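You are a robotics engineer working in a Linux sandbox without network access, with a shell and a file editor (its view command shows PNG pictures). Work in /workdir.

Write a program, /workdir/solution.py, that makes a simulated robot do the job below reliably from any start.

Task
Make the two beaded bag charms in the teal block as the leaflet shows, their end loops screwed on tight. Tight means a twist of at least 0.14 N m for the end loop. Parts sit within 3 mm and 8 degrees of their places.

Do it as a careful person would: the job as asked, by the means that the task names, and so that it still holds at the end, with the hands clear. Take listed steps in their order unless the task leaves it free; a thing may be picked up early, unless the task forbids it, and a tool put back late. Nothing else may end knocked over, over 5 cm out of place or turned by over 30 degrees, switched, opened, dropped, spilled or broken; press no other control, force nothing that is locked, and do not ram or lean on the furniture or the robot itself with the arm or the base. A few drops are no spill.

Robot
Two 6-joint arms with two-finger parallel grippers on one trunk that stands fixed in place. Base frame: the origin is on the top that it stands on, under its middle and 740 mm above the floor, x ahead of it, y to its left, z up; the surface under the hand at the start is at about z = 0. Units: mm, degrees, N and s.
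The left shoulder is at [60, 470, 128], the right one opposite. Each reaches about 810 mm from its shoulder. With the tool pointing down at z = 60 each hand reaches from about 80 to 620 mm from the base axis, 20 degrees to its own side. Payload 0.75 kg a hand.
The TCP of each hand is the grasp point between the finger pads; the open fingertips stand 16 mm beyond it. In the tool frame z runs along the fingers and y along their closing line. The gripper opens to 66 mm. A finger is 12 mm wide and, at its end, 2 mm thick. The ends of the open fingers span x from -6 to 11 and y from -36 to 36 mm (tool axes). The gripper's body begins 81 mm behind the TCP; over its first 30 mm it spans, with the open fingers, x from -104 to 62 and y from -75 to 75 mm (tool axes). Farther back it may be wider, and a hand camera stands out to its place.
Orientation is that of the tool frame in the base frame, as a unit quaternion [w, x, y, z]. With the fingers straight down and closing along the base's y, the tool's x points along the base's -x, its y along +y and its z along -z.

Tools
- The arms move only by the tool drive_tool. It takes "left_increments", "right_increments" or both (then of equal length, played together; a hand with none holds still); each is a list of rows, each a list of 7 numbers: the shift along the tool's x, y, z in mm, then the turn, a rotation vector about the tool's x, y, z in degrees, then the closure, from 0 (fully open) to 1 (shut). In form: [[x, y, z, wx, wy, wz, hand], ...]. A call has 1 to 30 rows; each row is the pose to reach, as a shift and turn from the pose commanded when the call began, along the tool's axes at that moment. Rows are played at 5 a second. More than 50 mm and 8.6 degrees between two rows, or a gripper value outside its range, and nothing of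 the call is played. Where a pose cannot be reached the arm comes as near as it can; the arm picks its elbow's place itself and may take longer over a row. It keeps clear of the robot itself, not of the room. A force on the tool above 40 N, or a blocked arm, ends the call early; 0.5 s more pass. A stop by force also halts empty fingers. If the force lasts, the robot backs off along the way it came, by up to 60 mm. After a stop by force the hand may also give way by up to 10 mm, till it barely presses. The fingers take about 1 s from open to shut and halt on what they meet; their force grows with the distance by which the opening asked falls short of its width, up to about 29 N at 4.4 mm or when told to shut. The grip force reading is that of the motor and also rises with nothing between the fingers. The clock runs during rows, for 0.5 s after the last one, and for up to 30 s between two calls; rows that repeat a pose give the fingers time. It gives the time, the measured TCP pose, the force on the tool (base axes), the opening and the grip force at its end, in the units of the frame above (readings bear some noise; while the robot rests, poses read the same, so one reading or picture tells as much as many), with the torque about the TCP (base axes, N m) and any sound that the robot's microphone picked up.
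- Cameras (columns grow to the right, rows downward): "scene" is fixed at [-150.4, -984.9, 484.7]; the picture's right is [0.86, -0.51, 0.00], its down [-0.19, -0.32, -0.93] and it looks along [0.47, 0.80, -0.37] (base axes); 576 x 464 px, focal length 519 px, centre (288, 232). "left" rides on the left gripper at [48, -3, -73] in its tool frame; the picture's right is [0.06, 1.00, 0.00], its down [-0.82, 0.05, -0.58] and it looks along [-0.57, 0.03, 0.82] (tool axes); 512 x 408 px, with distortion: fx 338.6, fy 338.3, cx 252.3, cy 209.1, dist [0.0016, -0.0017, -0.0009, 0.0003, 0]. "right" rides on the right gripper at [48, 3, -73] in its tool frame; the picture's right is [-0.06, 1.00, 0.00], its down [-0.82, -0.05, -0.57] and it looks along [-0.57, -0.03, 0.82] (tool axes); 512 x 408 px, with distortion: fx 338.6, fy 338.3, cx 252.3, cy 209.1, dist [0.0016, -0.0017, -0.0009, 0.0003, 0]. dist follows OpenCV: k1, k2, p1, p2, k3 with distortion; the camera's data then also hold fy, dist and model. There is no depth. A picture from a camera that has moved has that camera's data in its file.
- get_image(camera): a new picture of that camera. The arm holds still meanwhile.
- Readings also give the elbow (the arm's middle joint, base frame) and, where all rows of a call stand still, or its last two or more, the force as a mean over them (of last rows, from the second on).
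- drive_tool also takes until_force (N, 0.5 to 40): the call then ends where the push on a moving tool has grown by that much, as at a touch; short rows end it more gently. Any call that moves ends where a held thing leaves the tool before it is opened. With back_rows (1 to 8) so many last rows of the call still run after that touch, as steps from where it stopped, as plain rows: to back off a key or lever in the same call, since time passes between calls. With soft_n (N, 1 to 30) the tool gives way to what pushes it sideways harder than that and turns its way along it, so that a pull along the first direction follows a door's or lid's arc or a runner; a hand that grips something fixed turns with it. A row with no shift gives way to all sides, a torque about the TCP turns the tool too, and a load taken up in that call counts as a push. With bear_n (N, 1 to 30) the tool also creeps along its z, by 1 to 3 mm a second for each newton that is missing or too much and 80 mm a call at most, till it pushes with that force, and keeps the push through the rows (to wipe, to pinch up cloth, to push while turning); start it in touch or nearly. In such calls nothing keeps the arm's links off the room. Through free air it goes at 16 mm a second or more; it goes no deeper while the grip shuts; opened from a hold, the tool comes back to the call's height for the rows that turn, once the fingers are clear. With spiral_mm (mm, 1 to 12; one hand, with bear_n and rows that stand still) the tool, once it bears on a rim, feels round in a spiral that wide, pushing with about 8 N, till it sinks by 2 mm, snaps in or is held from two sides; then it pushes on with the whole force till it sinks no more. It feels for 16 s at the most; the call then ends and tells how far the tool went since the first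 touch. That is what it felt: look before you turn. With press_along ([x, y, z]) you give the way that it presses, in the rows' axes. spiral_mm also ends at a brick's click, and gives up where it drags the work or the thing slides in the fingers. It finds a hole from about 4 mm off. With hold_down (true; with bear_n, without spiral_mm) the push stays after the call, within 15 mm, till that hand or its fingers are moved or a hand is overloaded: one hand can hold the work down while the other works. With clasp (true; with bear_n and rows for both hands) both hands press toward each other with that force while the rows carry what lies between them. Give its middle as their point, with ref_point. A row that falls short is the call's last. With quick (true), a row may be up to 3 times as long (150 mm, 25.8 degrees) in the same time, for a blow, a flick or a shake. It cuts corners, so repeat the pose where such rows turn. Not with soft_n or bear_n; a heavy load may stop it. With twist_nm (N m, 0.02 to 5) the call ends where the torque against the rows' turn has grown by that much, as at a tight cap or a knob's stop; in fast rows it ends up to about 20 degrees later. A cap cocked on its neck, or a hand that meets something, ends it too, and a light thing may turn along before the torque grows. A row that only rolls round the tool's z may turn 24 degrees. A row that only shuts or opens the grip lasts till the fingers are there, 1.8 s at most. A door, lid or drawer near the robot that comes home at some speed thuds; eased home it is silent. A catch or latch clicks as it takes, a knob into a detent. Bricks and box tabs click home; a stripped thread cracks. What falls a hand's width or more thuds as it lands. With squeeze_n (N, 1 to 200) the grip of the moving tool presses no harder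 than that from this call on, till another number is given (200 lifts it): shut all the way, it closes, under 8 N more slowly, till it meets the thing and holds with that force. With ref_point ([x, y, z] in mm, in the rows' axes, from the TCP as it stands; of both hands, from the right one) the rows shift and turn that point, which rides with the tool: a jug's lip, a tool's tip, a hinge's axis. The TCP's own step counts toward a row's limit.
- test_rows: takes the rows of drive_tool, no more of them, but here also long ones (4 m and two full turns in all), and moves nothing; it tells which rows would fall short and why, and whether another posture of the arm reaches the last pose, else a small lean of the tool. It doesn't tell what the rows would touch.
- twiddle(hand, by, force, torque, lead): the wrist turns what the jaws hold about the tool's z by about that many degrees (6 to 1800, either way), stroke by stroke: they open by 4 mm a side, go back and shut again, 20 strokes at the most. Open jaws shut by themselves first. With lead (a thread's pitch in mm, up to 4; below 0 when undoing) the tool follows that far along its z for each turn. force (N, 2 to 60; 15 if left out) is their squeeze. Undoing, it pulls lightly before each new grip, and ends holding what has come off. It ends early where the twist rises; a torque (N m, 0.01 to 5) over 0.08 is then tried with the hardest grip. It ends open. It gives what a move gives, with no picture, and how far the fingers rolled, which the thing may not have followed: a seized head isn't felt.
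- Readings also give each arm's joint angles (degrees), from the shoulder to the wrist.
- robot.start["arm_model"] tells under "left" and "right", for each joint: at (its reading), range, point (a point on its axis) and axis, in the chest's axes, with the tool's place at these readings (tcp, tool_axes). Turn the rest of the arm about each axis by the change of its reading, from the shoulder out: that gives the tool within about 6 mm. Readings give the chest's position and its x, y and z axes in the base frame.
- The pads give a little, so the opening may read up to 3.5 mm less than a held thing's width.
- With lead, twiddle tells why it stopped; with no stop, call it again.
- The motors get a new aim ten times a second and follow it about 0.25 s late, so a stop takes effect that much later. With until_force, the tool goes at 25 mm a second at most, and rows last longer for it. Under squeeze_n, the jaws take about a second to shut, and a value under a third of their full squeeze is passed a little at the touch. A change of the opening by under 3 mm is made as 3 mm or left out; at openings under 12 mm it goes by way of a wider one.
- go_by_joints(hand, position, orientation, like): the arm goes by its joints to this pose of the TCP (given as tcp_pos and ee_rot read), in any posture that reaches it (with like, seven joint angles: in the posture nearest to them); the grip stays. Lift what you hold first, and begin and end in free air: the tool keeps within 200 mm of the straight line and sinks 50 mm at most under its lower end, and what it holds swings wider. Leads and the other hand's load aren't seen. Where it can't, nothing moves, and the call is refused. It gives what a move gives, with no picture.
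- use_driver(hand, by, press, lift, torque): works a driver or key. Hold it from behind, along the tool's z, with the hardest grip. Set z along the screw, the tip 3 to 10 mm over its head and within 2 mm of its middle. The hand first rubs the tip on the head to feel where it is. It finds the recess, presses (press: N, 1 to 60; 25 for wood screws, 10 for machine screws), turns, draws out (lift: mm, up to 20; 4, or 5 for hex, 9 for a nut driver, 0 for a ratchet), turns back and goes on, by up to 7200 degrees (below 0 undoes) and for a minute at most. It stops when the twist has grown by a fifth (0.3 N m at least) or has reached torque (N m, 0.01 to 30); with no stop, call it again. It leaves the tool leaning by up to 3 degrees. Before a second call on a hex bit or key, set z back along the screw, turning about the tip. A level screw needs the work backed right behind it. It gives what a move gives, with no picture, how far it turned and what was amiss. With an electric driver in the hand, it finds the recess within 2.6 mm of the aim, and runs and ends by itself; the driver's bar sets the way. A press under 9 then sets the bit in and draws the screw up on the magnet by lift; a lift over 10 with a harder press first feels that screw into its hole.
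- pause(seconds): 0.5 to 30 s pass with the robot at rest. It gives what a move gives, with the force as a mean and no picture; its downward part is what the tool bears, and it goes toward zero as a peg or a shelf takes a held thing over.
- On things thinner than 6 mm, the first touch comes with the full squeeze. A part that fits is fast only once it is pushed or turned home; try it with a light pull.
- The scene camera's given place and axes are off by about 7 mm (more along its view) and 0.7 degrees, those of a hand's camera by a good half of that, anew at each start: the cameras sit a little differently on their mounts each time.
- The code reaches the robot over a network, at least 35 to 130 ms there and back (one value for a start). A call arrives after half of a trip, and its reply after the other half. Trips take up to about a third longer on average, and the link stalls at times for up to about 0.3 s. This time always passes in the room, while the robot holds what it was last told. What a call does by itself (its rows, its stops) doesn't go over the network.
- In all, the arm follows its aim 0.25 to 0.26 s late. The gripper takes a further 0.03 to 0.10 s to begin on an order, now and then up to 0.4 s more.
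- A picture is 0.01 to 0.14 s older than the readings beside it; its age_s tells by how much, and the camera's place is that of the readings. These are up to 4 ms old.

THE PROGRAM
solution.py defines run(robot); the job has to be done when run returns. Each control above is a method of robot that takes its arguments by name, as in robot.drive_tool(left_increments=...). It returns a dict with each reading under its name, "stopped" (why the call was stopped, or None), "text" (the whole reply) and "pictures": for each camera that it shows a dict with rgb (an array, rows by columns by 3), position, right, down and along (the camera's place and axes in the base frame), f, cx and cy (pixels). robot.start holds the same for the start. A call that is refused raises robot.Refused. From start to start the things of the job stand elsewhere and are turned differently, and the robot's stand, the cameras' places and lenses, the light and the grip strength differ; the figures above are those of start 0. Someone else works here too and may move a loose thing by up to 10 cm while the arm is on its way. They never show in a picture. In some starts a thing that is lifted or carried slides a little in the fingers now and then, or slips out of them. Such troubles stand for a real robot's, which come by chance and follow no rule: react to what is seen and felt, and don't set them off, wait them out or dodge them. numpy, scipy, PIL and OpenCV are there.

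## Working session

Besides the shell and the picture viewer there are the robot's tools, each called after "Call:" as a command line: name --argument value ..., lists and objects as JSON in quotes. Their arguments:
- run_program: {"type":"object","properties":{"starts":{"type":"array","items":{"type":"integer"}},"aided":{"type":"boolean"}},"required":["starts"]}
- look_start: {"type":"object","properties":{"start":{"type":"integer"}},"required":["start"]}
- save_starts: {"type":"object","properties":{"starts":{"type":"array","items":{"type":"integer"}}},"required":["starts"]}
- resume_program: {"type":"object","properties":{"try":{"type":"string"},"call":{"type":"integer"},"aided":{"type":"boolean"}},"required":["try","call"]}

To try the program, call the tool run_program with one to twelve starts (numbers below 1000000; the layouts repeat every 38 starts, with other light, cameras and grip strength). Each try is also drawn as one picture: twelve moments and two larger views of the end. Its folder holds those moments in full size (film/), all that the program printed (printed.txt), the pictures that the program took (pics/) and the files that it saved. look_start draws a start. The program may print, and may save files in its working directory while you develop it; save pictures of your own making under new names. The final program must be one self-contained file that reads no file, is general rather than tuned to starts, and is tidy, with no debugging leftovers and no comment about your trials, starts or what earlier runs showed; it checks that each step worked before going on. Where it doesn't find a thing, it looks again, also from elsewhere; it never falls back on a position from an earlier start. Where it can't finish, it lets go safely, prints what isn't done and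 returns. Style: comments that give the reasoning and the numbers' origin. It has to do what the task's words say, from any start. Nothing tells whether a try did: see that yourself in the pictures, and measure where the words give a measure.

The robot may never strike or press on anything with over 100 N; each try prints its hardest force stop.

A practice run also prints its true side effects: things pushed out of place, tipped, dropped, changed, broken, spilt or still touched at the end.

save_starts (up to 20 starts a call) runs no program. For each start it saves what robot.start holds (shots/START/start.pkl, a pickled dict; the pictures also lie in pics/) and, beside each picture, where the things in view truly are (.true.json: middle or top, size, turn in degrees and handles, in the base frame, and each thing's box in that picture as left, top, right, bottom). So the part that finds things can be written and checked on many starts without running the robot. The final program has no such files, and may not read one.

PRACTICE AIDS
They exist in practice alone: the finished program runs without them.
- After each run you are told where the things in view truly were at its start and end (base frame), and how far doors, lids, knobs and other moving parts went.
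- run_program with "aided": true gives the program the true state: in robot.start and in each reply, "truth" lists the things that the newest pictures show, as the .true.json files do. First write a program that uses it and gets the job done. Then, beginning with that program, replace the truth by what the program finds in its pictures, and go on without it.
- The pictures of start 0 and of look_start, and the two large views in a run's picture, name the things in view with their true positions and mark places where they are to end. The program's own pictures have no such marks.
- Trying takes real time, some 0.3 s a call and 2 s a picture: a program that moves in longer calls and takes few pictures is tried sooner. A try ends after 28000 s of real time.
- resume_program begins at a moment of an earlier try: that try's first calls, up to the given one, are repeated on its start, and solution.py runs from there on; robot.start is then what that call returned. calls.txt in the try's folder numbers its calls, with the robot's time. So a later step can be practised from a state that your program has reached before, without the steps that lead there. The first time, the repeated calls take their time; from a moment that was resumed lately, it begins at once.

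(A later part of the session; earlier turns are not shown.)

```bash
cd /workdir; ls; wc -l src/*; grep -E 'FAULT|caught|TROUBLE|found' runs/027_start10/notes.txt
```

```text
__pycache__
a1.py
a10.py
a11.py
a12.py
a13.py
a2.py
a3.py
a4.py
a5.py
a6.py
a7.py
a8.py
a9.py
ana.py
b1.py
b10.py
b2.py
b3.py
b4.py
b5.py
b6.py
b7.py
b8.py
b9.py
build.sh
common.py
dev.py
e1.py
e10.py
e11.py
e2.py
e3.py
e4.py
e5.py
e6.py
e7.py
e8.py
e9.py
k.py
k2.py
lib0.py
mont.py
off.py
pics
runs
shots
solution.py
src
src_025
st.py
start0
t1.py
t2.py
t3.py
t4.py
t5.py
t6.py
t7.py
tmp
x1.py
x2.py
x3.py
y1.py
y2.py
y3.py
y4.py
y5.py
y6.py
y7.py
y8.py
y9.py
  127 src/a_base.py
  205 src/b_view.py
  278 src/c_arm.py
  252 src/d_parts.py
   54 src/e_room.py
  157 src/f_find.py
  222 src/g_cell.py
  593 src/h_job.py
   19 src/i_run.py
 1907 total
46 86 found bar [ 250.6 -219.8   10. ] 0 85 4
46 86 found bar [169.4 126.6  10. ] 0 79 6
46 86 found black [128.4 -34.    4.5] 0 63 7
46 86 found yellow [ 174.3 -177.5   10. ] 0 57 7
46 86 found gold [ 146.4 -114.8    4.5] 0 53 6
46 86 found blue [260.5 166.7   9. ] 0 53 7
46 86 found black [ 183.  -236.1    4.5] 0 50 4
46 86 found pink [ 279.7 -172.1    7.5] 0 48 8
46 86 found green [  92.  -192.     7.5] 0 45 5
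46 86 found red [ 12.9 117.7   9. ] 0 43 5
46 86 found gold [  95.9 -260.6    4.5] 0 42 4
46 86 found white [ 83.9 -39.9  10. ] 0 40 7
46 86 found loop [314.3  81.7   8. ] 90 38 6
46 86 found loop [  51.1 -206.     8. ] 90 31 5
141 234 FAULT dropped [230.8 -18.  149.5]
144 236 TROUBLE the gold slipped out
162 266 found gold [ 283.7 -143.     4.5] 0 54 3
199 311 FAULT dropped [235.3 -41.5  43.7]
243 370 FAULT dropped [221.6   1.9 124. ]
243 370 TROUBLE the white slipped out
280 424 FAULT dropped [342.5 -24.8 112.1]
282 426 TROUBLE the blue slipped out
292 441 found blue [337.  -31.6  11.1] 30 44 2
332 494 FAULT dropped [221.4  -2.1 136.9]
332 494 TROUBLE the black slipped out
376 548 FAULT dropped [229.8 -20.3 148. ]
379 550 TROUBLE the pink slipped out
393 570 found pink [226.2 -21.9  31.5] 0 45 4
442 691 found pink [224.9 -21.8  31.5] 0 29 3
455 719 found pink [226.4 -21.2  31.5] 0 30 4
501 835 found pink [225.5 -22.2  31.5] 0 21 3
514 864 found pink [226.  -21.5  31.5] 0 19 4
546 908 FAULT dropped [ 173.3 -173.3  109.3]
548 910 TROUBLE the yellow slipped out
558 924 found yellow [ 172.7 -177.7   10. ] 0 50 2
634 1018 caught? [-0.3  0.   4.4] 3.8277295 16.025572
762 1236 caught? [ 0.4 -0.8  4.7] 15.710542 17.749636
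```

```bash
cd /workdir; cat src/f_find.py src/g_cell.py
```

```text
# ------------------------------------------------------------ finding things

# A plan of all the table that the arms reach: rows run along x, columns along y.
PLAN_STEP, PLAN_ORIGIN, PLAN_HEIGHT = 2.0, np.array([-100.0, -680.0]), 8.0
PLAN = np.stack([*(np.indices((420, 680)) * PLAN_STEP + PLAN_ORIGIN[:, None, None]),
                 np.full((420, 680), PLAN_HEIGHT)], axis=-1).astype(np.float32)
FAINT = 0.022               # change of colour per mm, as a share of the brightness, that half counts as an edge


def blur(image, sigma):
    return cv2.GaussianBlur(image, (0, 0), sigma)


def edge_field(rgb, step):
    """Strength (0 to 1) of the edge at each pixel, and its direction as a doubled angle."""
    level = np.log(rgb + 25)
    gx, gy = (cv2.Sobel(level, -1, *order, scale=1 / (8 * step)) for order in ((1, 0), (0, 1)))
    xx, yy, xy = (gx * gx).mean(2), (gy * gy).mean(2), (gx * gy).mean(2)
    return np.dstack([xx + yy, xx - yy, 2 * xy]) / (xx + yy + FAINT ** 2)[..., None]


class Plan:
    """For each spot of the table, how much it looks like paper and like a small thing in the views so far."""

    def __init__(self, views=()):
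        self.views = []
        self.votes, self.weights = np.zeros((2, 2) + PLAN.shape[:2])
        for view in views:
            self.add(view)

    def add(self, view):
        self.views.append(view)
        pixels, distance = view.project(PLAN), np.linalg.norm(PLAN - view.place, axis=2)
        shown = view.shows(pixels) & (distance < min(2 * view.place[2], 650))
        rgb = sample(view.rgb, pixels)
        r, g, b = np.moveaxis(rgb + 1, -1, 0)
        # Wood is tan. The mats are grey and 0.9 to 1.2 times as bright, paper 1.2 to 1.9 times.
        # Other colours are things or print, and have no vote.
        wood = shown & (np.abs(b / r - 0.56) < 0.12) & (np.abs(g / r - 0.8) < 0.1)
        brightness = g / (np.median(g[wood]) if wood.any() else 140)
        grey = (np.abs(b / r - 0.92) < 0.16) & (brightness > 0.75)
        paper = grey * np.clip((brightness - 1.12) / 0.25, 0, 1)
        # A small thing has edges in all directions; grain or a mat's rim has them in one.
        field = blur(edge_field(rgb, PLAN_STEP) * shown[..., None], 7 / PLAN_STEP)
        weight = ndimage.binary_erosion(shown, iterations=4) * (300 / distance) ** 2
        weights = np.array([weight * (wood | grey), weight])
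        self.votes += weights * [paper, field[..., 0] - np.hypot(field[..., 1], field[..., 2])]
        self.weights += weights

    def paper(self):
        return blur(self.votes[0], 2) / (blur(self.weights[0], 2) + 1e-3) > 0.45

    def spots(self):
        """Places that look like a small thing, the likeliest first. Parts reach 0.4 to 0.7."""
        likeness = blur(self.votes[1] / (self.weights[1] + 1e-3), 3)
        tops = (likeness > 0.28) & (likeness == ndimage.maximum_filter(likeness, 11))
        return PLAN[tops][np.argsort(-likeness[tops])].astype(float)


BOARD_HEIGHT, BOARD_DEPTH, BOARD_SLOPE = 265.0, 193.0, 0.5      # the leaflet's and the card's stands lean 27 degrees


def find_boards(paper):
    """Balls that fill the stands whose lower edges bound the paper toward the robot."""
    mask = ndimage.binary_opening(ndimage.binary_closing(paper, np.ones((15, 15))), iterations=5)
    found = [np.zeros((0, 4))]
    edges = []  # DEV
    for contour in cv2.findContours(mask.astype(np.uint8), cv2.RETR_EXTERNAL, cv2.CHAIN_APPROX_NONE)[0]:
        corners = cv2.approxPolyDP(contour, 4, True)[:, 0, ::-1] * PLAN_STEP + PLAN_ORIGIN
        for a, b in zip(corners, np.roll(corners, -1, axis=0)):
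            a, b = at_height(a, 0), at_height(b, 0)
            back = unit(np.cross(Z, b - a))
            if norm(b - a) > 70 and back[0] > 0.68 and cv2.contourArea(contour) > 1500:
                edges.append((a, b))  # DEV
                front = np.linspace(a, b, int(norm(b - a) / 18) + 2)
                for z in np.arange(10, BOARD_HEIGHT, 18):
                    found += [balls(front + Z * z + back * depth, 14)
                              for depth in np.arange(BOARD_SLOPE * z + 13, BOARD_DEPTH - z / 6, 36)]
    find_boards.edges = edges  # DEV
    return np.vstack(found)


class Patch:
    """The edges round a spot in one view, enlarged to a fixed scale, for trying shapes on them."""
    HALF = 140

    def __init__(self, view, spot, scale=1.25):
        self.view, self.middle, self.scale, self.zoom = view, view.project(spot), scale, scale / view.scale(spot)
        pixels = (np.indices((2 * self.HALF,) * 2).T - self.HALF) / self.zoom + self.middle
        rgb = sample(blur(view.rgb, 0.5 / self.zoom) if self.zoom < 0.8 else view.rgb, pixels)
        field = edge_field(rgb, 0.8)
        # An edge point scores up to 0.7 on an edge of its own direction and loses 0.3 without one.
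        field[..., 0] = -0.3
        self.field = blur(field * view.shows(pixels)[..., None], 0.7).astype(np.float32).reshape(-1, 3)

    def match(self, part, reach, toll=0.0):
        """The best score of the part's edges within `reach` mm, and the pixel of its place there.

        A shift by the whole reach costs `toll` points.
        """
        points, outward = part.edges(self.view)
        pixels = self.view.project(part.place + points)
        nx, ny = unit(self.view.project(part.place + points + 0.2 * outward) - pixels).T
        at = np.round((pixels - self.middle) * self.zoom).astype(int)
        spacing = np.sort(np.linalg.norm(pixels[:, None] - pixels, axis=2), axis=1)[:, 1:3].mean(1)
        lengths = spacing * self.zoom / self.scale * (np.abs(at).max(1) < self.HALF - reach * self.scale - 1)
        steps = int(reach * self.scale)
        shifts = np.indices((2 * steps + 1,) * 2).reshape(2, -1).T - steps
        index = ((at + self.HALF) @ [1, 2 * self.HALF] + (shifts @ [1, 2 * self.HALF])[:, None]) % len(self.field)
        pattern = np.column_stack([np.ones_like(nx), nx * nx - ny * ny, 2 * nx * ny]) * lengths[:, None]
        scores = self.field[index].reshape(len(shifts), -1) @ pattern.ravel()
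        scores -= toll * np.sum(shifts ** 2, 1) / steps ** 2
        return scores.max(), self.view.project(part.place) + shifts[scores.argmax()] / self.zoom


def upright(shape):
    return [turn(Z * yaw) for yaw in range(0, shape.period, 10)]


def toppled(shape):
    if isinstance(shape, Bead):
        return [lying(yaw, tilt) for tilt, full in ((30, 360), (60, 360), (90, 180)) for yaw in range(0, full, 20)]
    return [lying(yaw) for yaw in range(0, 360, 4 if shape is BAR else 12)]


def laid_out(shape):
    return toppled(shape) if shape is LOOP else upright(shape)


def any_way(shape):
    return upright(shape) + toppled(shape)


def recognise(views, spot, kinds, postures, reach=8, floor=0.0):
    """The part that best explains a spot in these views, its score, and its pixel in each view.

    The score is roughly 0.6 for each mm of matching edge: 25 to 80 for a part, under 12 for clutter.
    """
    patches, best = [Patch(view, spot) for view in views], (-np.inf, None, None)
    for shape in {SHAPES[kind] for kind in kinds}:
        alike = [kind for kind in kinds if SHAPES[kind] is shape]
        # A lying loop's middle is halfway between its barrel and its ring.
        trials = [Part.resting(alike[0], spot - axes[:, 2] * 9 * (shape is LOOP), axes, floor)
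                  for axes in postures(shape)]
        matches = [[patch.match(trial, reach) for patch in patches] for trial in trials]
        scores = [np.mean([m[0] for m in row]) - 2 * (postures is any_way and not trial.upright())
                  for row, trial in zip(matches, trials)]
        trial, pixels = trials[np.argmax(scores)], [m[1] for m in matches[np.argmax(scores)]]
        places = [view.on_level(pixel, trial.place[2]) for view, pixel in zip(views, pixels)]
        for kind in alike:
            off = np.median([Part(kind, place, trial.axes).off_colour(view) for view, place in zip(views, places)])
            score = max(scores) - 70 * max(off - 0.2, 0)
            if score > best[0]:
                best = score, Part(kind, np.median(places, axis=0), trial.axes), pixels
    return best


# ------------------------------------------------- getting about and looking

LOOKOUT = 310.0             # a height at which the fingers pass over the stands
TABLE = np.array([[x, y, PLAN_HEIGHT] for x in range(-60, 660, 25) for y in range(-600, 601, 25)])
ON_BLOCK = np.array([[x, y, BLOCK_TOP + PLAN_HEIGHT] for x in (-23, 0, 23) for y in range(-63, 64, 21)])


class GiveUp(Exception):
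    """The job cannot go on."""


class Cell:
    """The two arms and what is known of their surroundings."""

    def __init__(self, robot):
        self.link = Link(robot)
        self.arms = [Arm(self.link, side) for side in SHOULDER]
        self.active = None                          # the arm that is not parked
        self.block, self.fixed = None, robot_balls()
        self.loose, self.stacks = [], {name: [] for name in SOCKET_Y}
        self.views = []                             # those that the calibration rests on
        self.mistaken = []                          # places where a close look showed no part

    def obstacles(self, but=None):
        parts = self.loose + self.stacks["left"] + self.stacks["right"]
        return np.vstack([self.fixed] + [part.balls() for part in parts if part is not but])

    def travel(self, arm, p, R, hold=1):
        """Go to a pose by the lowest route that keeps well clear, with the other arm parked."""
        if self.active not in (None, arm):
            self.park(self.active)
        self.active = arm
        obstacles, width = self.obstacles(), max(arm.read("width"), OPENING * (1 - arm.closure))
        start, goal = arm.joints() + arm.offsets, inverse(arm.side, p, R)

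        def lifted(q, height):
            place, axes = forward(arm.side, q)[:2]
            if place[2] > height - 10:
                return q
            return np.clip(inverse(arm.side, at_height(place, height), axes), LOWEST, HIGHEST)

        def room(q):
            place, axes = forward(arm.side, q)[:2]
            least = min(clearance(arm.side, q, width, obstacles), place[2] + TIP_Z * axes[2, 2] - abs(axes[2, 1]) * width / 2)
            if arm.held is not None:
                load = arm.held.carried(place, axes).balls()
                least = min(least, np.min(np.minimum(load[:, 2], gaps(obstacles, load[:, :3])) - load[:, 3]))
            return least

        def risk(route):
            # A degree of a joint moves the hand's farthest corner by about these mm.
            steps = [q for a, b in zip(route, route[1:])
                     for q in np.linspace(a, b, int(np.abs(b - a) @ [8, 8, 6, 3, 3, 2] / 20) + 1, endpoint=False)]
            return sum(max(35 - room(q), 0) ** 3 for q in steps)

        routes = [[start, lifted(start, height), lifted(goal, height), goal] for height in (0, 110, 170, 240, LOOKOUT)]
        route = routes[np.argmin([risk(route) + 3000 * i for i, route in enumerate(routes)])]
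        for before, q in zip(route, route[1:]):
            if q is not before:
                arm.glide(q - arm.offsets, hold=hold if q is goal else 0)

    def park(self, arm):
        side = np.sign(SHOULDER[arm.side][1])
        self.travel(arm, np.array([250, side * 430, LOOKOUT]), facing(-side * 15), hold=0)
        self.active = None

    def look_from(self, arm, p, R):
        self.travel(arm, p, R, hold=2)
        return arm.look()

    def lookouts(self, arm):
        """High poses of an arm, each with its joint angles and the table spots that it shows."""
        found, side = [], np.sign(SHOULDER[arm.side][1])
        for x, y, yaw in itertools.product((130, 220, 310, 400, 490), (20, 140, 260, 380, 500), range(0, 360, 45)):
            p, R = np.array([x, side * y, LOOKOUT]), facing(yaw, 8)
            q = inverse(arm.side, p, R)
            if (slack(q) > 3 and norm((p - SHOULDER[arm.side])[:2]) > 190
                    and clearance(arm.side, q, OPENING, robot_balls()) > 45):
                camera = p + R @ arm.mount[0], R @ arm.mount[1]
                distance = np.linalg.norm(TABLE - camera[0], axis=1)
                shown = arm.lens.shows(arm.lens.project(TABLE, camera), 22) & (distance < 600)
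                found.append((arm, p, R, q, shown * np.minimum(450 / distance, 1)))
        return found

    def scan(self, arms, interest):
        """Views from the lookouts that show the most of what is still of interest, one by one."""
        options = [option for arm in arms for option in self.lookouts(arm)]
        while options:
            effort = [np.abs(q - arm.joints()).max() + 200 * (arm is not self.active) for arm, _, _, q, _ in options]
            gains = np.array([option[4] for option in options]) @ interest
            arm, p, R, _, shown = options.pop(np.argmax(gains / (600 + np.array(effort))))
            arm.closure = 0.0
            interest *= 1 - 0.7 * shown
            yield self.look_from(arm, p, R)

    def aim_camera(self, arm, target, R, distance, row):
        """The TCP place at which the target shows at this distance, on this row of the picture."""
        ray = unit(np.array([0, (row - arm.lens.centre[1]) / arm.lens.focal[1], 1]))
        return target - R @ (arm.mount[0] + arm.mount[1] @ ray * distance)

    def recalibrate(self, marks=()):
        """Calibrate, find the block afresh in every view that can show it, and calibrate again."""
        self.block = calibrate(self.arms, self.views, self.block, marks)
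        for view in self.views:
            view.sighting = None
            if view.scale(at_height(self.block, BLOCK_TOP)) > 0.55:
                sight_block(view, self.block, (14, 8, 4, 2, 2))
        self.block = calibrate(self.arms, self.views, self.block, marks)
        note("calibration", self.block, sum(bool(v.sighting) for v in self.views), len(marks), np.abs(calibrate.fit.fun).max())  # DEV

    def survey(self):
        """Find the block, calibrate both arms on it, and find the stands."""
        for arm in self.arms:
            p, R = arm.pose()
            arm.line(at_height(p, LOOKOUT), R, hold=0)
            self.park(arm)
            arm.anchor()
        interest = np.exp(-np.linalg.norm((TABLE[:, :2] - [270, -40]) / [350, 480], axis=1) ** 4)
        guesses = []
        for arm in self.arms:
            own = interest * np.clip(0.6 + TABLE[:, 1] * np.sign(SHOULDER[arm.side][1]) / 400, 0.1, 1)
            views = []
            for view in self.scan([arm], own):
                views.append(view)
                guess = rough_block(view)
                if guess is not None:
                    sight_block(view, guess, (20, 12, 8, 4, 2, 2))
                    guesses += [guess] * bool(view.sighting)
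                if len(views) >= 5:
                    if any(view.sighting for view in views):
                        break
                    middle = np.median(guesses, axis=0)[:2] if guesses else [270, -40]
                    own += np.exp(-np.linalg.norm((TABLE[:, :2] - middle) / (90 if guesses else 200), axis=1) ** 2)
                if len(views) == 20:
                    raise GiveUp("the teal block was not found")
            arm.fingertips = see_fingertips(views)
            self.views += views
        self.block = np.median(guesses, axis=0)
        self.recalibrate()
        self.note_fixed(Plan(self.views))
        for arm in self.arms[::-1]:
            self.study_block(arm)
            arm.fingertips = see_fingertips([view for view in self.views if view.arm is arm])
        self.recalibrate()

    def note_fixed(self, plan):
        self.fixed = np.vstack([robot_balls(), block_balls(self.block), find_boards(plan.paper())])

    def study_block(self, arm):
        """Four close views of the block with the wrist turned and bent in different ways."""
        middle, side = at_height(self.block, BLOCK_TOP), np.sign(SHOULDER[arm.side][1])
        outward, taken = bearing(middle - SHOULDER[arm.side]), 0
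        for yaw, lean, distance in ((-90, 0, 225), (-40, 25, 240), (0, 0, 215), (60, 0, 230), (-45, 5, 220),
                                    (30, 25, 240), (-15, 15, 290), (0, 35, 260), (20, 10, 260)):
            R = facing(outward + side * yaw, lean)
            p = self.aim_camera(arm, middle, R, distance, 125)
            q = inverse(arm.side, p, R)
            if taken < 4 and slack(q) > 0 and clearance(arm.side, q, OPENING, self.fixed) > 30:
                # Until the parts are known, the fingers stay above the height of a standing bar.
                self.views.append(self.look_from(arm, at_height(p, max(p[2], 145)), R))
                taken += 1

    def identify(self, views, spots, wanted, postures, least, toll):
        """Move the wanted kinds that show at these spots in `least` views to the loose parts; gives their marks.

        Each spot's score is lessened by its toll.
        """
        found, marks = [], []
        for spot, cost in zip(spots, toll):
            floor = spot[2] - PLAN_HEIGHT
            best = [v for v in views if v.scale(spot) > 0.5 and v.shows(v.project(spot), 16 * v.scale(spot))]
            if cost < 24 and len(best) >= least and gaps(above(self.obstacles(), floor), [spot])[0] > 6:
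                best = sorted(best, key=lambda view: -view.scale(spot))[:8]
                score, part, _ = recognise(best[:5], spot, set(wanted), postures, 12 if floor else 8, floor)
                found.append((score - cost - 5 * sum(norm(part.place - p) < 12 for p in self.mistaken), part, best))
        for score, part, best in sorted(found, key=lambda entry: -entry[0]):
            if score > 16 and part.kind in wanted and gaps(above(self.obstacles(), part.floor()), [part.place])[0] > 2:
                note("found", part.kind, part.place, round(part.tilt()), round(score), len(best))  # DEV
                wanted.remove(part.kind)
                self.loose.append(part)
                matches = [(view, *Patch(view, part.place).match(part, 6)) for view in best]
                marks.append((part, [(view, pixel) for view, own, pixel in matches if own > 0.5 * score]))
        return marks

    def search(self, wanted, near, radius, fallen, views=()):
        """Look round `near`, then ever farther, until all the wanted kinds are among the loose parts.

        Parts that have fallen may lie in any way, and on the block too.
        """
        plan, marks = Plan(views), []
        distance = np.linalg.norm((TABLE - near)[:, :2], axis=1)
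        interest = (np.exp(-(distance / radius) ** 4) + 0.03 * np.exp(-distance / 300)) * (gaps(self.fixed, TABLE) > 8)
        for view in views:
            interest *= 1 - 0.7 * view.shows(view.project(TABLE), 22) * (np.linalg.norm(TABLE - view.place, axis=1) < 600)
        scan = self.scan(self.arms, interest)
        for count in range(17):
            if count:
                plan.add(next(scan))
            if not fallen:
                self.note_fixed(plan)
            if count % 2 == 0 and plan.views:
                spots = plan.spots()
                beyond = np.linalg.norm((spots - near)[:, :2], axis=1) - radius - 25 * count * fallen
                marks += self.identify(plan.views, spots, wanted, any_way if fallen else laid_out,
                                       2 if count < 8 else 1, 0.2 * np.maximum(beyond, 0))
            if wanted and fallen and count in (4, 12):
                self.identify(plan.views, block_points(self.block, ON_BLOCK), wanted, any_way, 2, np.zeros(len(ON_BLOCK)))
            if not wanted:
                break
        return plan.views, marks

    def take_stock(self, kinds):
        """Find all the parts, and refine the calibration with them, over the whole table."""
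        wanted = list(kinds)
        self.views, marks = self.search(wanted, at_height(self.block, 0), 430, False, self.views)
        self.recalibrate([(part.place[2], rays) for part, rays in marks if len(rays) > 1])
        self.note_fixed(Plan(self.views))
        for part, rays in marks:
            if rays:
                part.place = np.mean([view.on_level(pixel, part.place[2]) for view, pixel in rays], axis=0)
```

```bash
cd /workdir; sed -n 1,300p src/h_job.py
```

```text
# ------------------------------------------------ taking and setting down

LEANS = (-42, 52)           # beyond these the camera or the housing opposite it meets the table
TIPS = np.array([[TIP_FAR, 0, TIP_Z], [TIP_NEAR, 0, TIP_Z]])


def opening_for(part):
    return part.shape.width + 17


def back_off(part):
    """How far behind its grip the hand stops to look: its fingers are then above the part."""
    return 112 if part.shape is BAR and part.tilt() < 45 else 60


def above_floor(p, R, floor):
    """The TCP place, raised if need be so that the fingertips stay 1 mm above the floor."""
    return at_height(p, max(p[2], floor + 1 - np.min(TIPS @ R[2])))


class Grip:
    """One way to take a resting part: the pads are upright, and close across its axis."""

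    def __init__(self, arm, part, yaw, lean):
        self.arm, self.part, self.yaw, self.lean = arm, part, yaw, lean
        self.R = facing(yaw, lean)
        point = part.shape.grip if lean == 0 and part.upright() else np.array([PAD_X, 0, 13])
        self.p = above_floor(part.place - self.R @ point, self.R, part.floor())
        # How the part leans, counted like the tool's lean.
        axis = part.axes[:, 2] * (np.sign(part.axes[2, 2] + 1e-6) if isinstance(part.shape, Bead) else 1)
        self.tipped = 0.0 if part.upright() else np.degrees(np.arctan2(-axis @ heading(yaw), axis[2]))

    def is_like(self, other):
        return self.arm is other.arm and norm(self.p - other.p) < 15 and norm(turn_of(self.R @ other.R.T)) < 20

    def standing_lean(self):
        """The lean at which the hand sets the part down upright, or None."""
        for tipped in [self.tipped] + [self.tipped - 180 * np.sign(self.tipped)] * isinstance(self.part.shape, Bead):
            if LEANS[0] <= self.lean - tipped <= LEANS[1]:
                return self.lean - tipped
        return None


class Picker(Cell):
    """Gets the loose parts upright into the fingers."""

    def __init__(self, robot):
        super().__init__(robot)
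        self.failed = []                            # grips that went wrong
        self.lost_at = None                         # where a part was last seen or felt

    def room(self, arm, p, R, part, obstacles):
        """The least clearance at a pose, on the way in along the fingers and on the way up from it."""
        least, obstacles = 25.0, above(obstacles, part.floor())
        for way in (0 * Z, -R[:, 2] * back_off(part), -R[:, 2] * back_off(part) / 2, -R[:, 2] * 15, Z * 35):
            q = inverse(arm.side, p + way, R)
            least = min(least, clearance(arm.side, q, opening_for(part), obstacles)) if slack(q) > 0 else -99
            if least < 0:
                break
        return least

    def grips(self, part, arms, leans, obstacles):
        """The grips that are within reach and clear of everything else, the best first."""
        if part.upright():
            yaws = bearing(part.axes[:, 0]) + np.array(part.shape.grip_yaws)
        else:
            yaws = bearing(part.axes[:, 2]) + np.array([0, 180])
        # A bar's own rod fits between upright fingers, but may meet a leaning hand.
        with_rod = np.vstack([obstacles, part.balls()[4:]])
        found = []
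        for arm in arms:
            now = arm.joints()
            for yaw, lean in itertools.product(yaws, leans):
                grip = Grip(arm, part, yaw, lean)
                room = self.room(arm, grip.p, grip.R, part, with_rod if lean else obstacles)
                if room > 4:
                    q = inverse(arm.side, grip.p, grip.R)
                    # Room counts most, then an easy posture and a short way.
                    grip.cost = (100 / room + max(10 - slack(q), 0) / 3 + abs(lean) / 20 + abs(q[5]) / 100
                                 + np.abs(q - now).max() / 100 + (arm is not self.active)
                                 + 6 * sum(map(grip.is_like, self.failed)))
                    found.append(grip)
        return sorted(found, key=lambda grip: grip.cost)

    def plan_move(self, part, arms, goal):
        """A grip and a pose in which to set the part down, so that one of `arms` can then take it upright.

        Where no grip can stand it up, it is first laid down at a place and heading where one can.
        """
        obstacles = self.obstacles(part)
        grips = self.grips(part, self.arms, (0, 15, -15, 30, -30, 45) if part.upright() else (0, 25, -20, 50, -40), obstacles)
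        standing = [grip for grip in grips if grip.standing_lean() is not None]
        for grip, lean in [(g, g.standing_lean()) for g in standing[:4]] + [(g, g.lean) for g in grips[:3]]:
            pose = self.plan_rest(grip.arm, part.relative(grip.p, grip.R), lean, arms, goal, obstacles)
            if pose:
                return grip, pose
        raise Trouble(f"there is no way to move the {part.kind}")

    def resting_pose(self, held, spot, R):
        p = Part.resting(held.kind, spot, R @ held.axes).place - R @ held.place
        return above_floor(p, R, -1.0), R

    def plan_rest(self, arm, held, lean, arms, goal, obstacles):
        """A pose with this lean that sets a held part on a free spot near `goal`, ready for the next grip."""
        spots = TABLE[np.linalg.norm((TABLE - at_height(self.block, 0))[:, :2], axis=1) < 330]
        spots = spots[spots[:, 0] > 60]
        free = gaps(obstacles, spots)
        order = np.argsort(np.linalg.norm(spots - goal, axis=1) - 4 * np.minimum(free, 70))
        for spot in spots[order][free[order] > 35][:150]:
            outward = bearing(spot - SHOULDER[arm.side])
            for yaw in (90, -90, 60, -60, 120, -120, 0, 30, -30):
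                p, R = self.resting_pose(held, spot, facing(outward + yaw, lean))
                if self.room(arm, p, R, held.carried(p, R), obstacles) > 9 and slack(inverse(arm.side, p, R)) > 5:
                    part = held.carried(p, R).settled()
                    if part.upright():
                        following = self.grips(part, arms, (0,), obstacles)
                    else:
                        following = [grip for grip in self.grips(part, self.arms, (50, -40), obstacles)
                                     if grip.standing_lean() is not None and grip.cost < 16]
                    if following:
                        return p, R
        return None

    def find_again(self, part, view):
        """Correct a part's pose from a close view; tells whether it is there."""
        def as_before(shape):
            return upright(shape) if part.upright() else [turn(Z * yaw) @ part.axes for yaw in range(-12, 13, 4)]

        middle = part.place + part.axes[:, 2] * 9 * (part.shape is LOOP)
        score, seen, _ = recognise([view], middle, [part.kind], as_before, 14, part.floor())
        # Seen end on, a shiny part shows few edges, so its known posture gets the benefit of the doubt.
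        score += 8
        if score < 40:
            score, seen = max((score, seen), recognise([view], middle, [part.kind], any_way, 14, part.floor())[:2],
                              key=lambda found: found[0])
        # On its side, a bead may lean by any angle, and a loop may have rolled.
        rolling = 0.1 if seen.upright() else 12
        tipping = rolling if isinstance(part.shape, Bead) else 0.05
        match = seen.fit(view, (5, 3, 2), (3, 3, 0.1, tipping, rolling, 8), turn(Z * bearing(seen.axes[:, 0])))
        note("again", part.kind, seen.place, seen.place - part.place, round(seen.tilt()), round(score), round(match, 2), round(seen.off_colour(view), 2))  # DEV
        keep("hover", view, seen)  # DEV
        if score < 18 or (score < 45 and match < 0.45):
            return False
        part.place, part.axes = seen.place, seen.axes
        return True

    def hover(self, grip):
        """Look at the part from behind the grip; gives that grip on the part as seen, or None to plan anew."""
        part, before = grip.part, Part(grip.part.kind, grip.part.place, grip.part.axes)
        grip.arm.closure = 1 - opening_for(part) / OPENING
        view = self.look_from(grip.arm, grip.p - grip.R[:, 2] * back_off(part), grip.R)
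        if not self.find_again(part, view):
            self.loose.remove(part)
            self.mistaken.append(part.place)
            self.lost_at = part.place
            return None
        if norm(part.place - before.place) > 14 or abs(part.tilt() - before.tilt()) > 15:
            return None
        if part.upright():
            change = min(wrap(bearing(part.axes[:, 0]) + np.array(part.shape.grip_yaws) - grip.yaw), key=abs)
        else:
            change = wrap(bearing(part.axes[:, 2]) - grip.yaw, 180)
        grip = Grip(grip.arm, part, grip.yaw + change, grip.lean)
        return grip if abs(change) < 20 and self.room(grip.arm, grip.p, grip.R, part, self.obstacles(part)) > 2 else None

    def take(self, grip):
        arm, part, p, R = grip.arm, grip.part, grip.p, grip.R
        arm.line(p - R[:, 2] * (back_off(part) - 22), R, hold=0)
        arm.line(p - R[:, 2] * 10, R, hold=0)
        short = arm.lower(p, R, step=5)
        note("down", part.kind, arm.pose()[0] - p)  # DEV
        if short > 4:
            raise Trouble(f"the fingers met something at the {part.kind}")
        arm.set_opening(0)
        note("gripped", arm.read("width"), arm.read("gripper_force"))  # DEV
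        if not -3.5 < arm.read("width") - part.shape.width < 1.5:
            raise Trouble(f"the {part.kind} is not in the fingers as it should be")
        # The pads have centred the part and turned it to face them. As it still rests at
        # a known height, a picture tells how far along them it sits.
        view = arm.look()
        seen = Part(part.kind, part.relative(*view.tool).place * [1, 0, 1], R.T @ part.axes).carried(*view.tool)
        guess = seen.relative(*view.tool)  # DEV
        match = seen.fit(view, (12, 8, 5, 3, 2), (3, 0.3, 0.15, 0.3, 0.5, 5), turn(Z * grip.yaw))
        held = seen.relative(*view.tool)
        note("taken", part.kind, held.place, held.place - guess.place, turn_of(held.axes @ guess.axes.T), round(match, 2))  # DEV
        keep("taken", view, seen)  # DEV
        if abs(held.place[0] - PAD_X) > 5:
            raise Trouble(f"the {part.kind} sits at the pads' edge")
        arm.held = held
        self.loose.remove(part)
        arm.line(p + Z * 35, R, hold=0)
        self.check_held(arm)

    def check_held(self, arm, view=None):
        """Make sure that the part is still in the fingers; in a view, see whether it has slid or swung."""
        held = arm.held
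        if not arm.holding():
            raise Trouble(f"the {held.kind} slipped out")
        if view is None:
            return
        near, far = held.carried(*view.tool), held.carried(*view.tool)
        spread = (2, 0.3, 0.05, 0.3, 1, 1.5)
        match = near.fit(view, (5, 3, 2), spread, view.tool[1])
        part = far if far.fit(view, (18, 12, 6, 3, 2), spread, view.tool[1]) > match + 0.1 else near
        keep("held", view, part)  # DEV
        arm.held = part.relative(*view.tool)
        # A slide toward the camera and one down the fingers look alike: half is put down to each.
        slide, sight = arm.held.place[0] - held.place[0], arm.held.place - arm.mount[0]
        if slide > 0.6:
            arm.held.place -= sight / sight[0] * slide / 2
        note("held", part.kind, held.place, arm.held.place - held.place, turn_of(arm.held.axes @ held.axes.T), round(match, 2), "far" * (part is far))  # DEV

    def set_down(self, arm, p, R):
        spot = p + R @ arm.held.place
        self.check_held(arm, self.look_from(arm, p + Z * 35, R))
        p, R = self.resting_pose(arm.held, spot, R)
        arm.line(p + Z * 8, R, hold=0)
        arm.lower(p - Z, R, step=4)
        note("set down", arm.pose()[0] - p)  # DEV
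        part = arm.held.carried(*arm.pose()).settled()
        arm.held = None
        self.loose.append(part)
        arm.set_opening(opening_for(part))
        arm.line(p - R[:, 2] * back_off(part) if part.shape is BAR else p + Z * 45, R, hold=0)

    def stock(self, kind, count):
        """This many loose parts of a kind. Missing ones are sought where they were lost, then everywhere."""
        middle = at_height(self.block, 0)
        for near, radius in ((middle if self.lost_at is None else self.lost_at, 130), (middle, 400)):
            wanted = [kind] * (count - sum(part.kind == kind for part in self.loose))
            if wanted:
                self.search(wanted, near, radius, True)
        if wanted:
            raise GiveUp(f"the {kind} was not found")
        return [part for part in self.loose if part.kind == kind]

    def fetch(self, kind, count, arms, goal):
        """Get one of the `count` loose parts of a kind upright into the upright fingers of one of `arms`."""
        for _ in range(12):
            # Of two alike, each socket gets the one on its own side.
            part = max(self.stock(kind, count), key=lambda part: part.place[1] * (goal[1] - self.block[1]))
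            direct = self.grips(part, arms, (0,), self.obstacles(part)) if part.upright() else []
            grip, rest = (direct[0], None) if direct else self.plan_move(part, arms, goal)
            note("fetch", kind, grip.arm.side, part.place, round(grip.yaw), grip.lean, round(grip.cost, 1), rest and rest[0])  # DEV
            self.failed.append(grip)
            grip = self.hover(grip)
            if grip:
                self.take(grip)
                self.failed.pop()
                if not rest:
                    return grip.arm
                self.set_down(grip.arm, *rest)
        raise Trouble(f"the {kind} could not be taken")

    def get_clear(self):
        """After a trouble: rise off any rod, and set down what is still held."""
        arm = self.active
        self.lost_at, R = arm.pose()
        if not arm.holding():
            arm.held = None
            arm.set_opening(max(arm.read("width") + 12, 36))
        arm.rise(170)
        if arm.held is not None:
            rest = self.plan_rest(arm, arm.held, -np.degrees(np.arcsin(R[2, 0])), self.arms, self.lost_at, self.obstacles())
            if rest is None:
                raise GiveUp(f"there is no free spot for the {arm.held.kind}")
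            self.set_down(arm, *rest)


# ------------------------------------------------------------------ the job

# The leaflet's steps: both bars, then the beads layer by layer, then both end loops.
PATTERN = {"left": ["bar", "red", "gold", "white", "black", "pink", "loop"],
           "right": ["bar", "green", "black", "blue", "gold", "yellow", "loop"]}
FOOT_Z = 24.0               # the middle of a seated bar's foot: the sockets are 10 mm deep
TIP_HEIGHT = FOOT_Z + BAR.TIP
# A bar either stands flat in its socket, or jams there at 6 degrees or more: 10 mm off at its tip.
LEANING = 5.5
# Where a hole that has missed the rod's tip is tried next, in mm along the tool's x and y.
MISSES = ((0, 0), (1.3, 0), (-1.3, 0), (0, 1.3), (0, -1.3), (2.6, 0), (-2.6, 0))
STROKES = 14                # the thread takes about four turns
# Twist readings in N m, of which the wrist's friction makes up about 0.025: the one
# aimed at, and the one that will do where a weak grip slips round the barrel first.
TIGHT, TIGHT_ENOUGH = 0.2, 0.175


def righted(R, part):
    """The tool axes nearest to R that hold this part, given in tool axes, upright."""
    axis = R @ part.axes[:, 2]
    return swing(axis * np.sign(axis[2]), Z) @ R


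class Job(Picker):
    def socket(self, name, z):
        return block_points(self.block, [0, SOCKET_Y[name], z])

    def plumb(self, name, point):
        """A point on a bar, or, if the bar leans, where that point belongs."""
```

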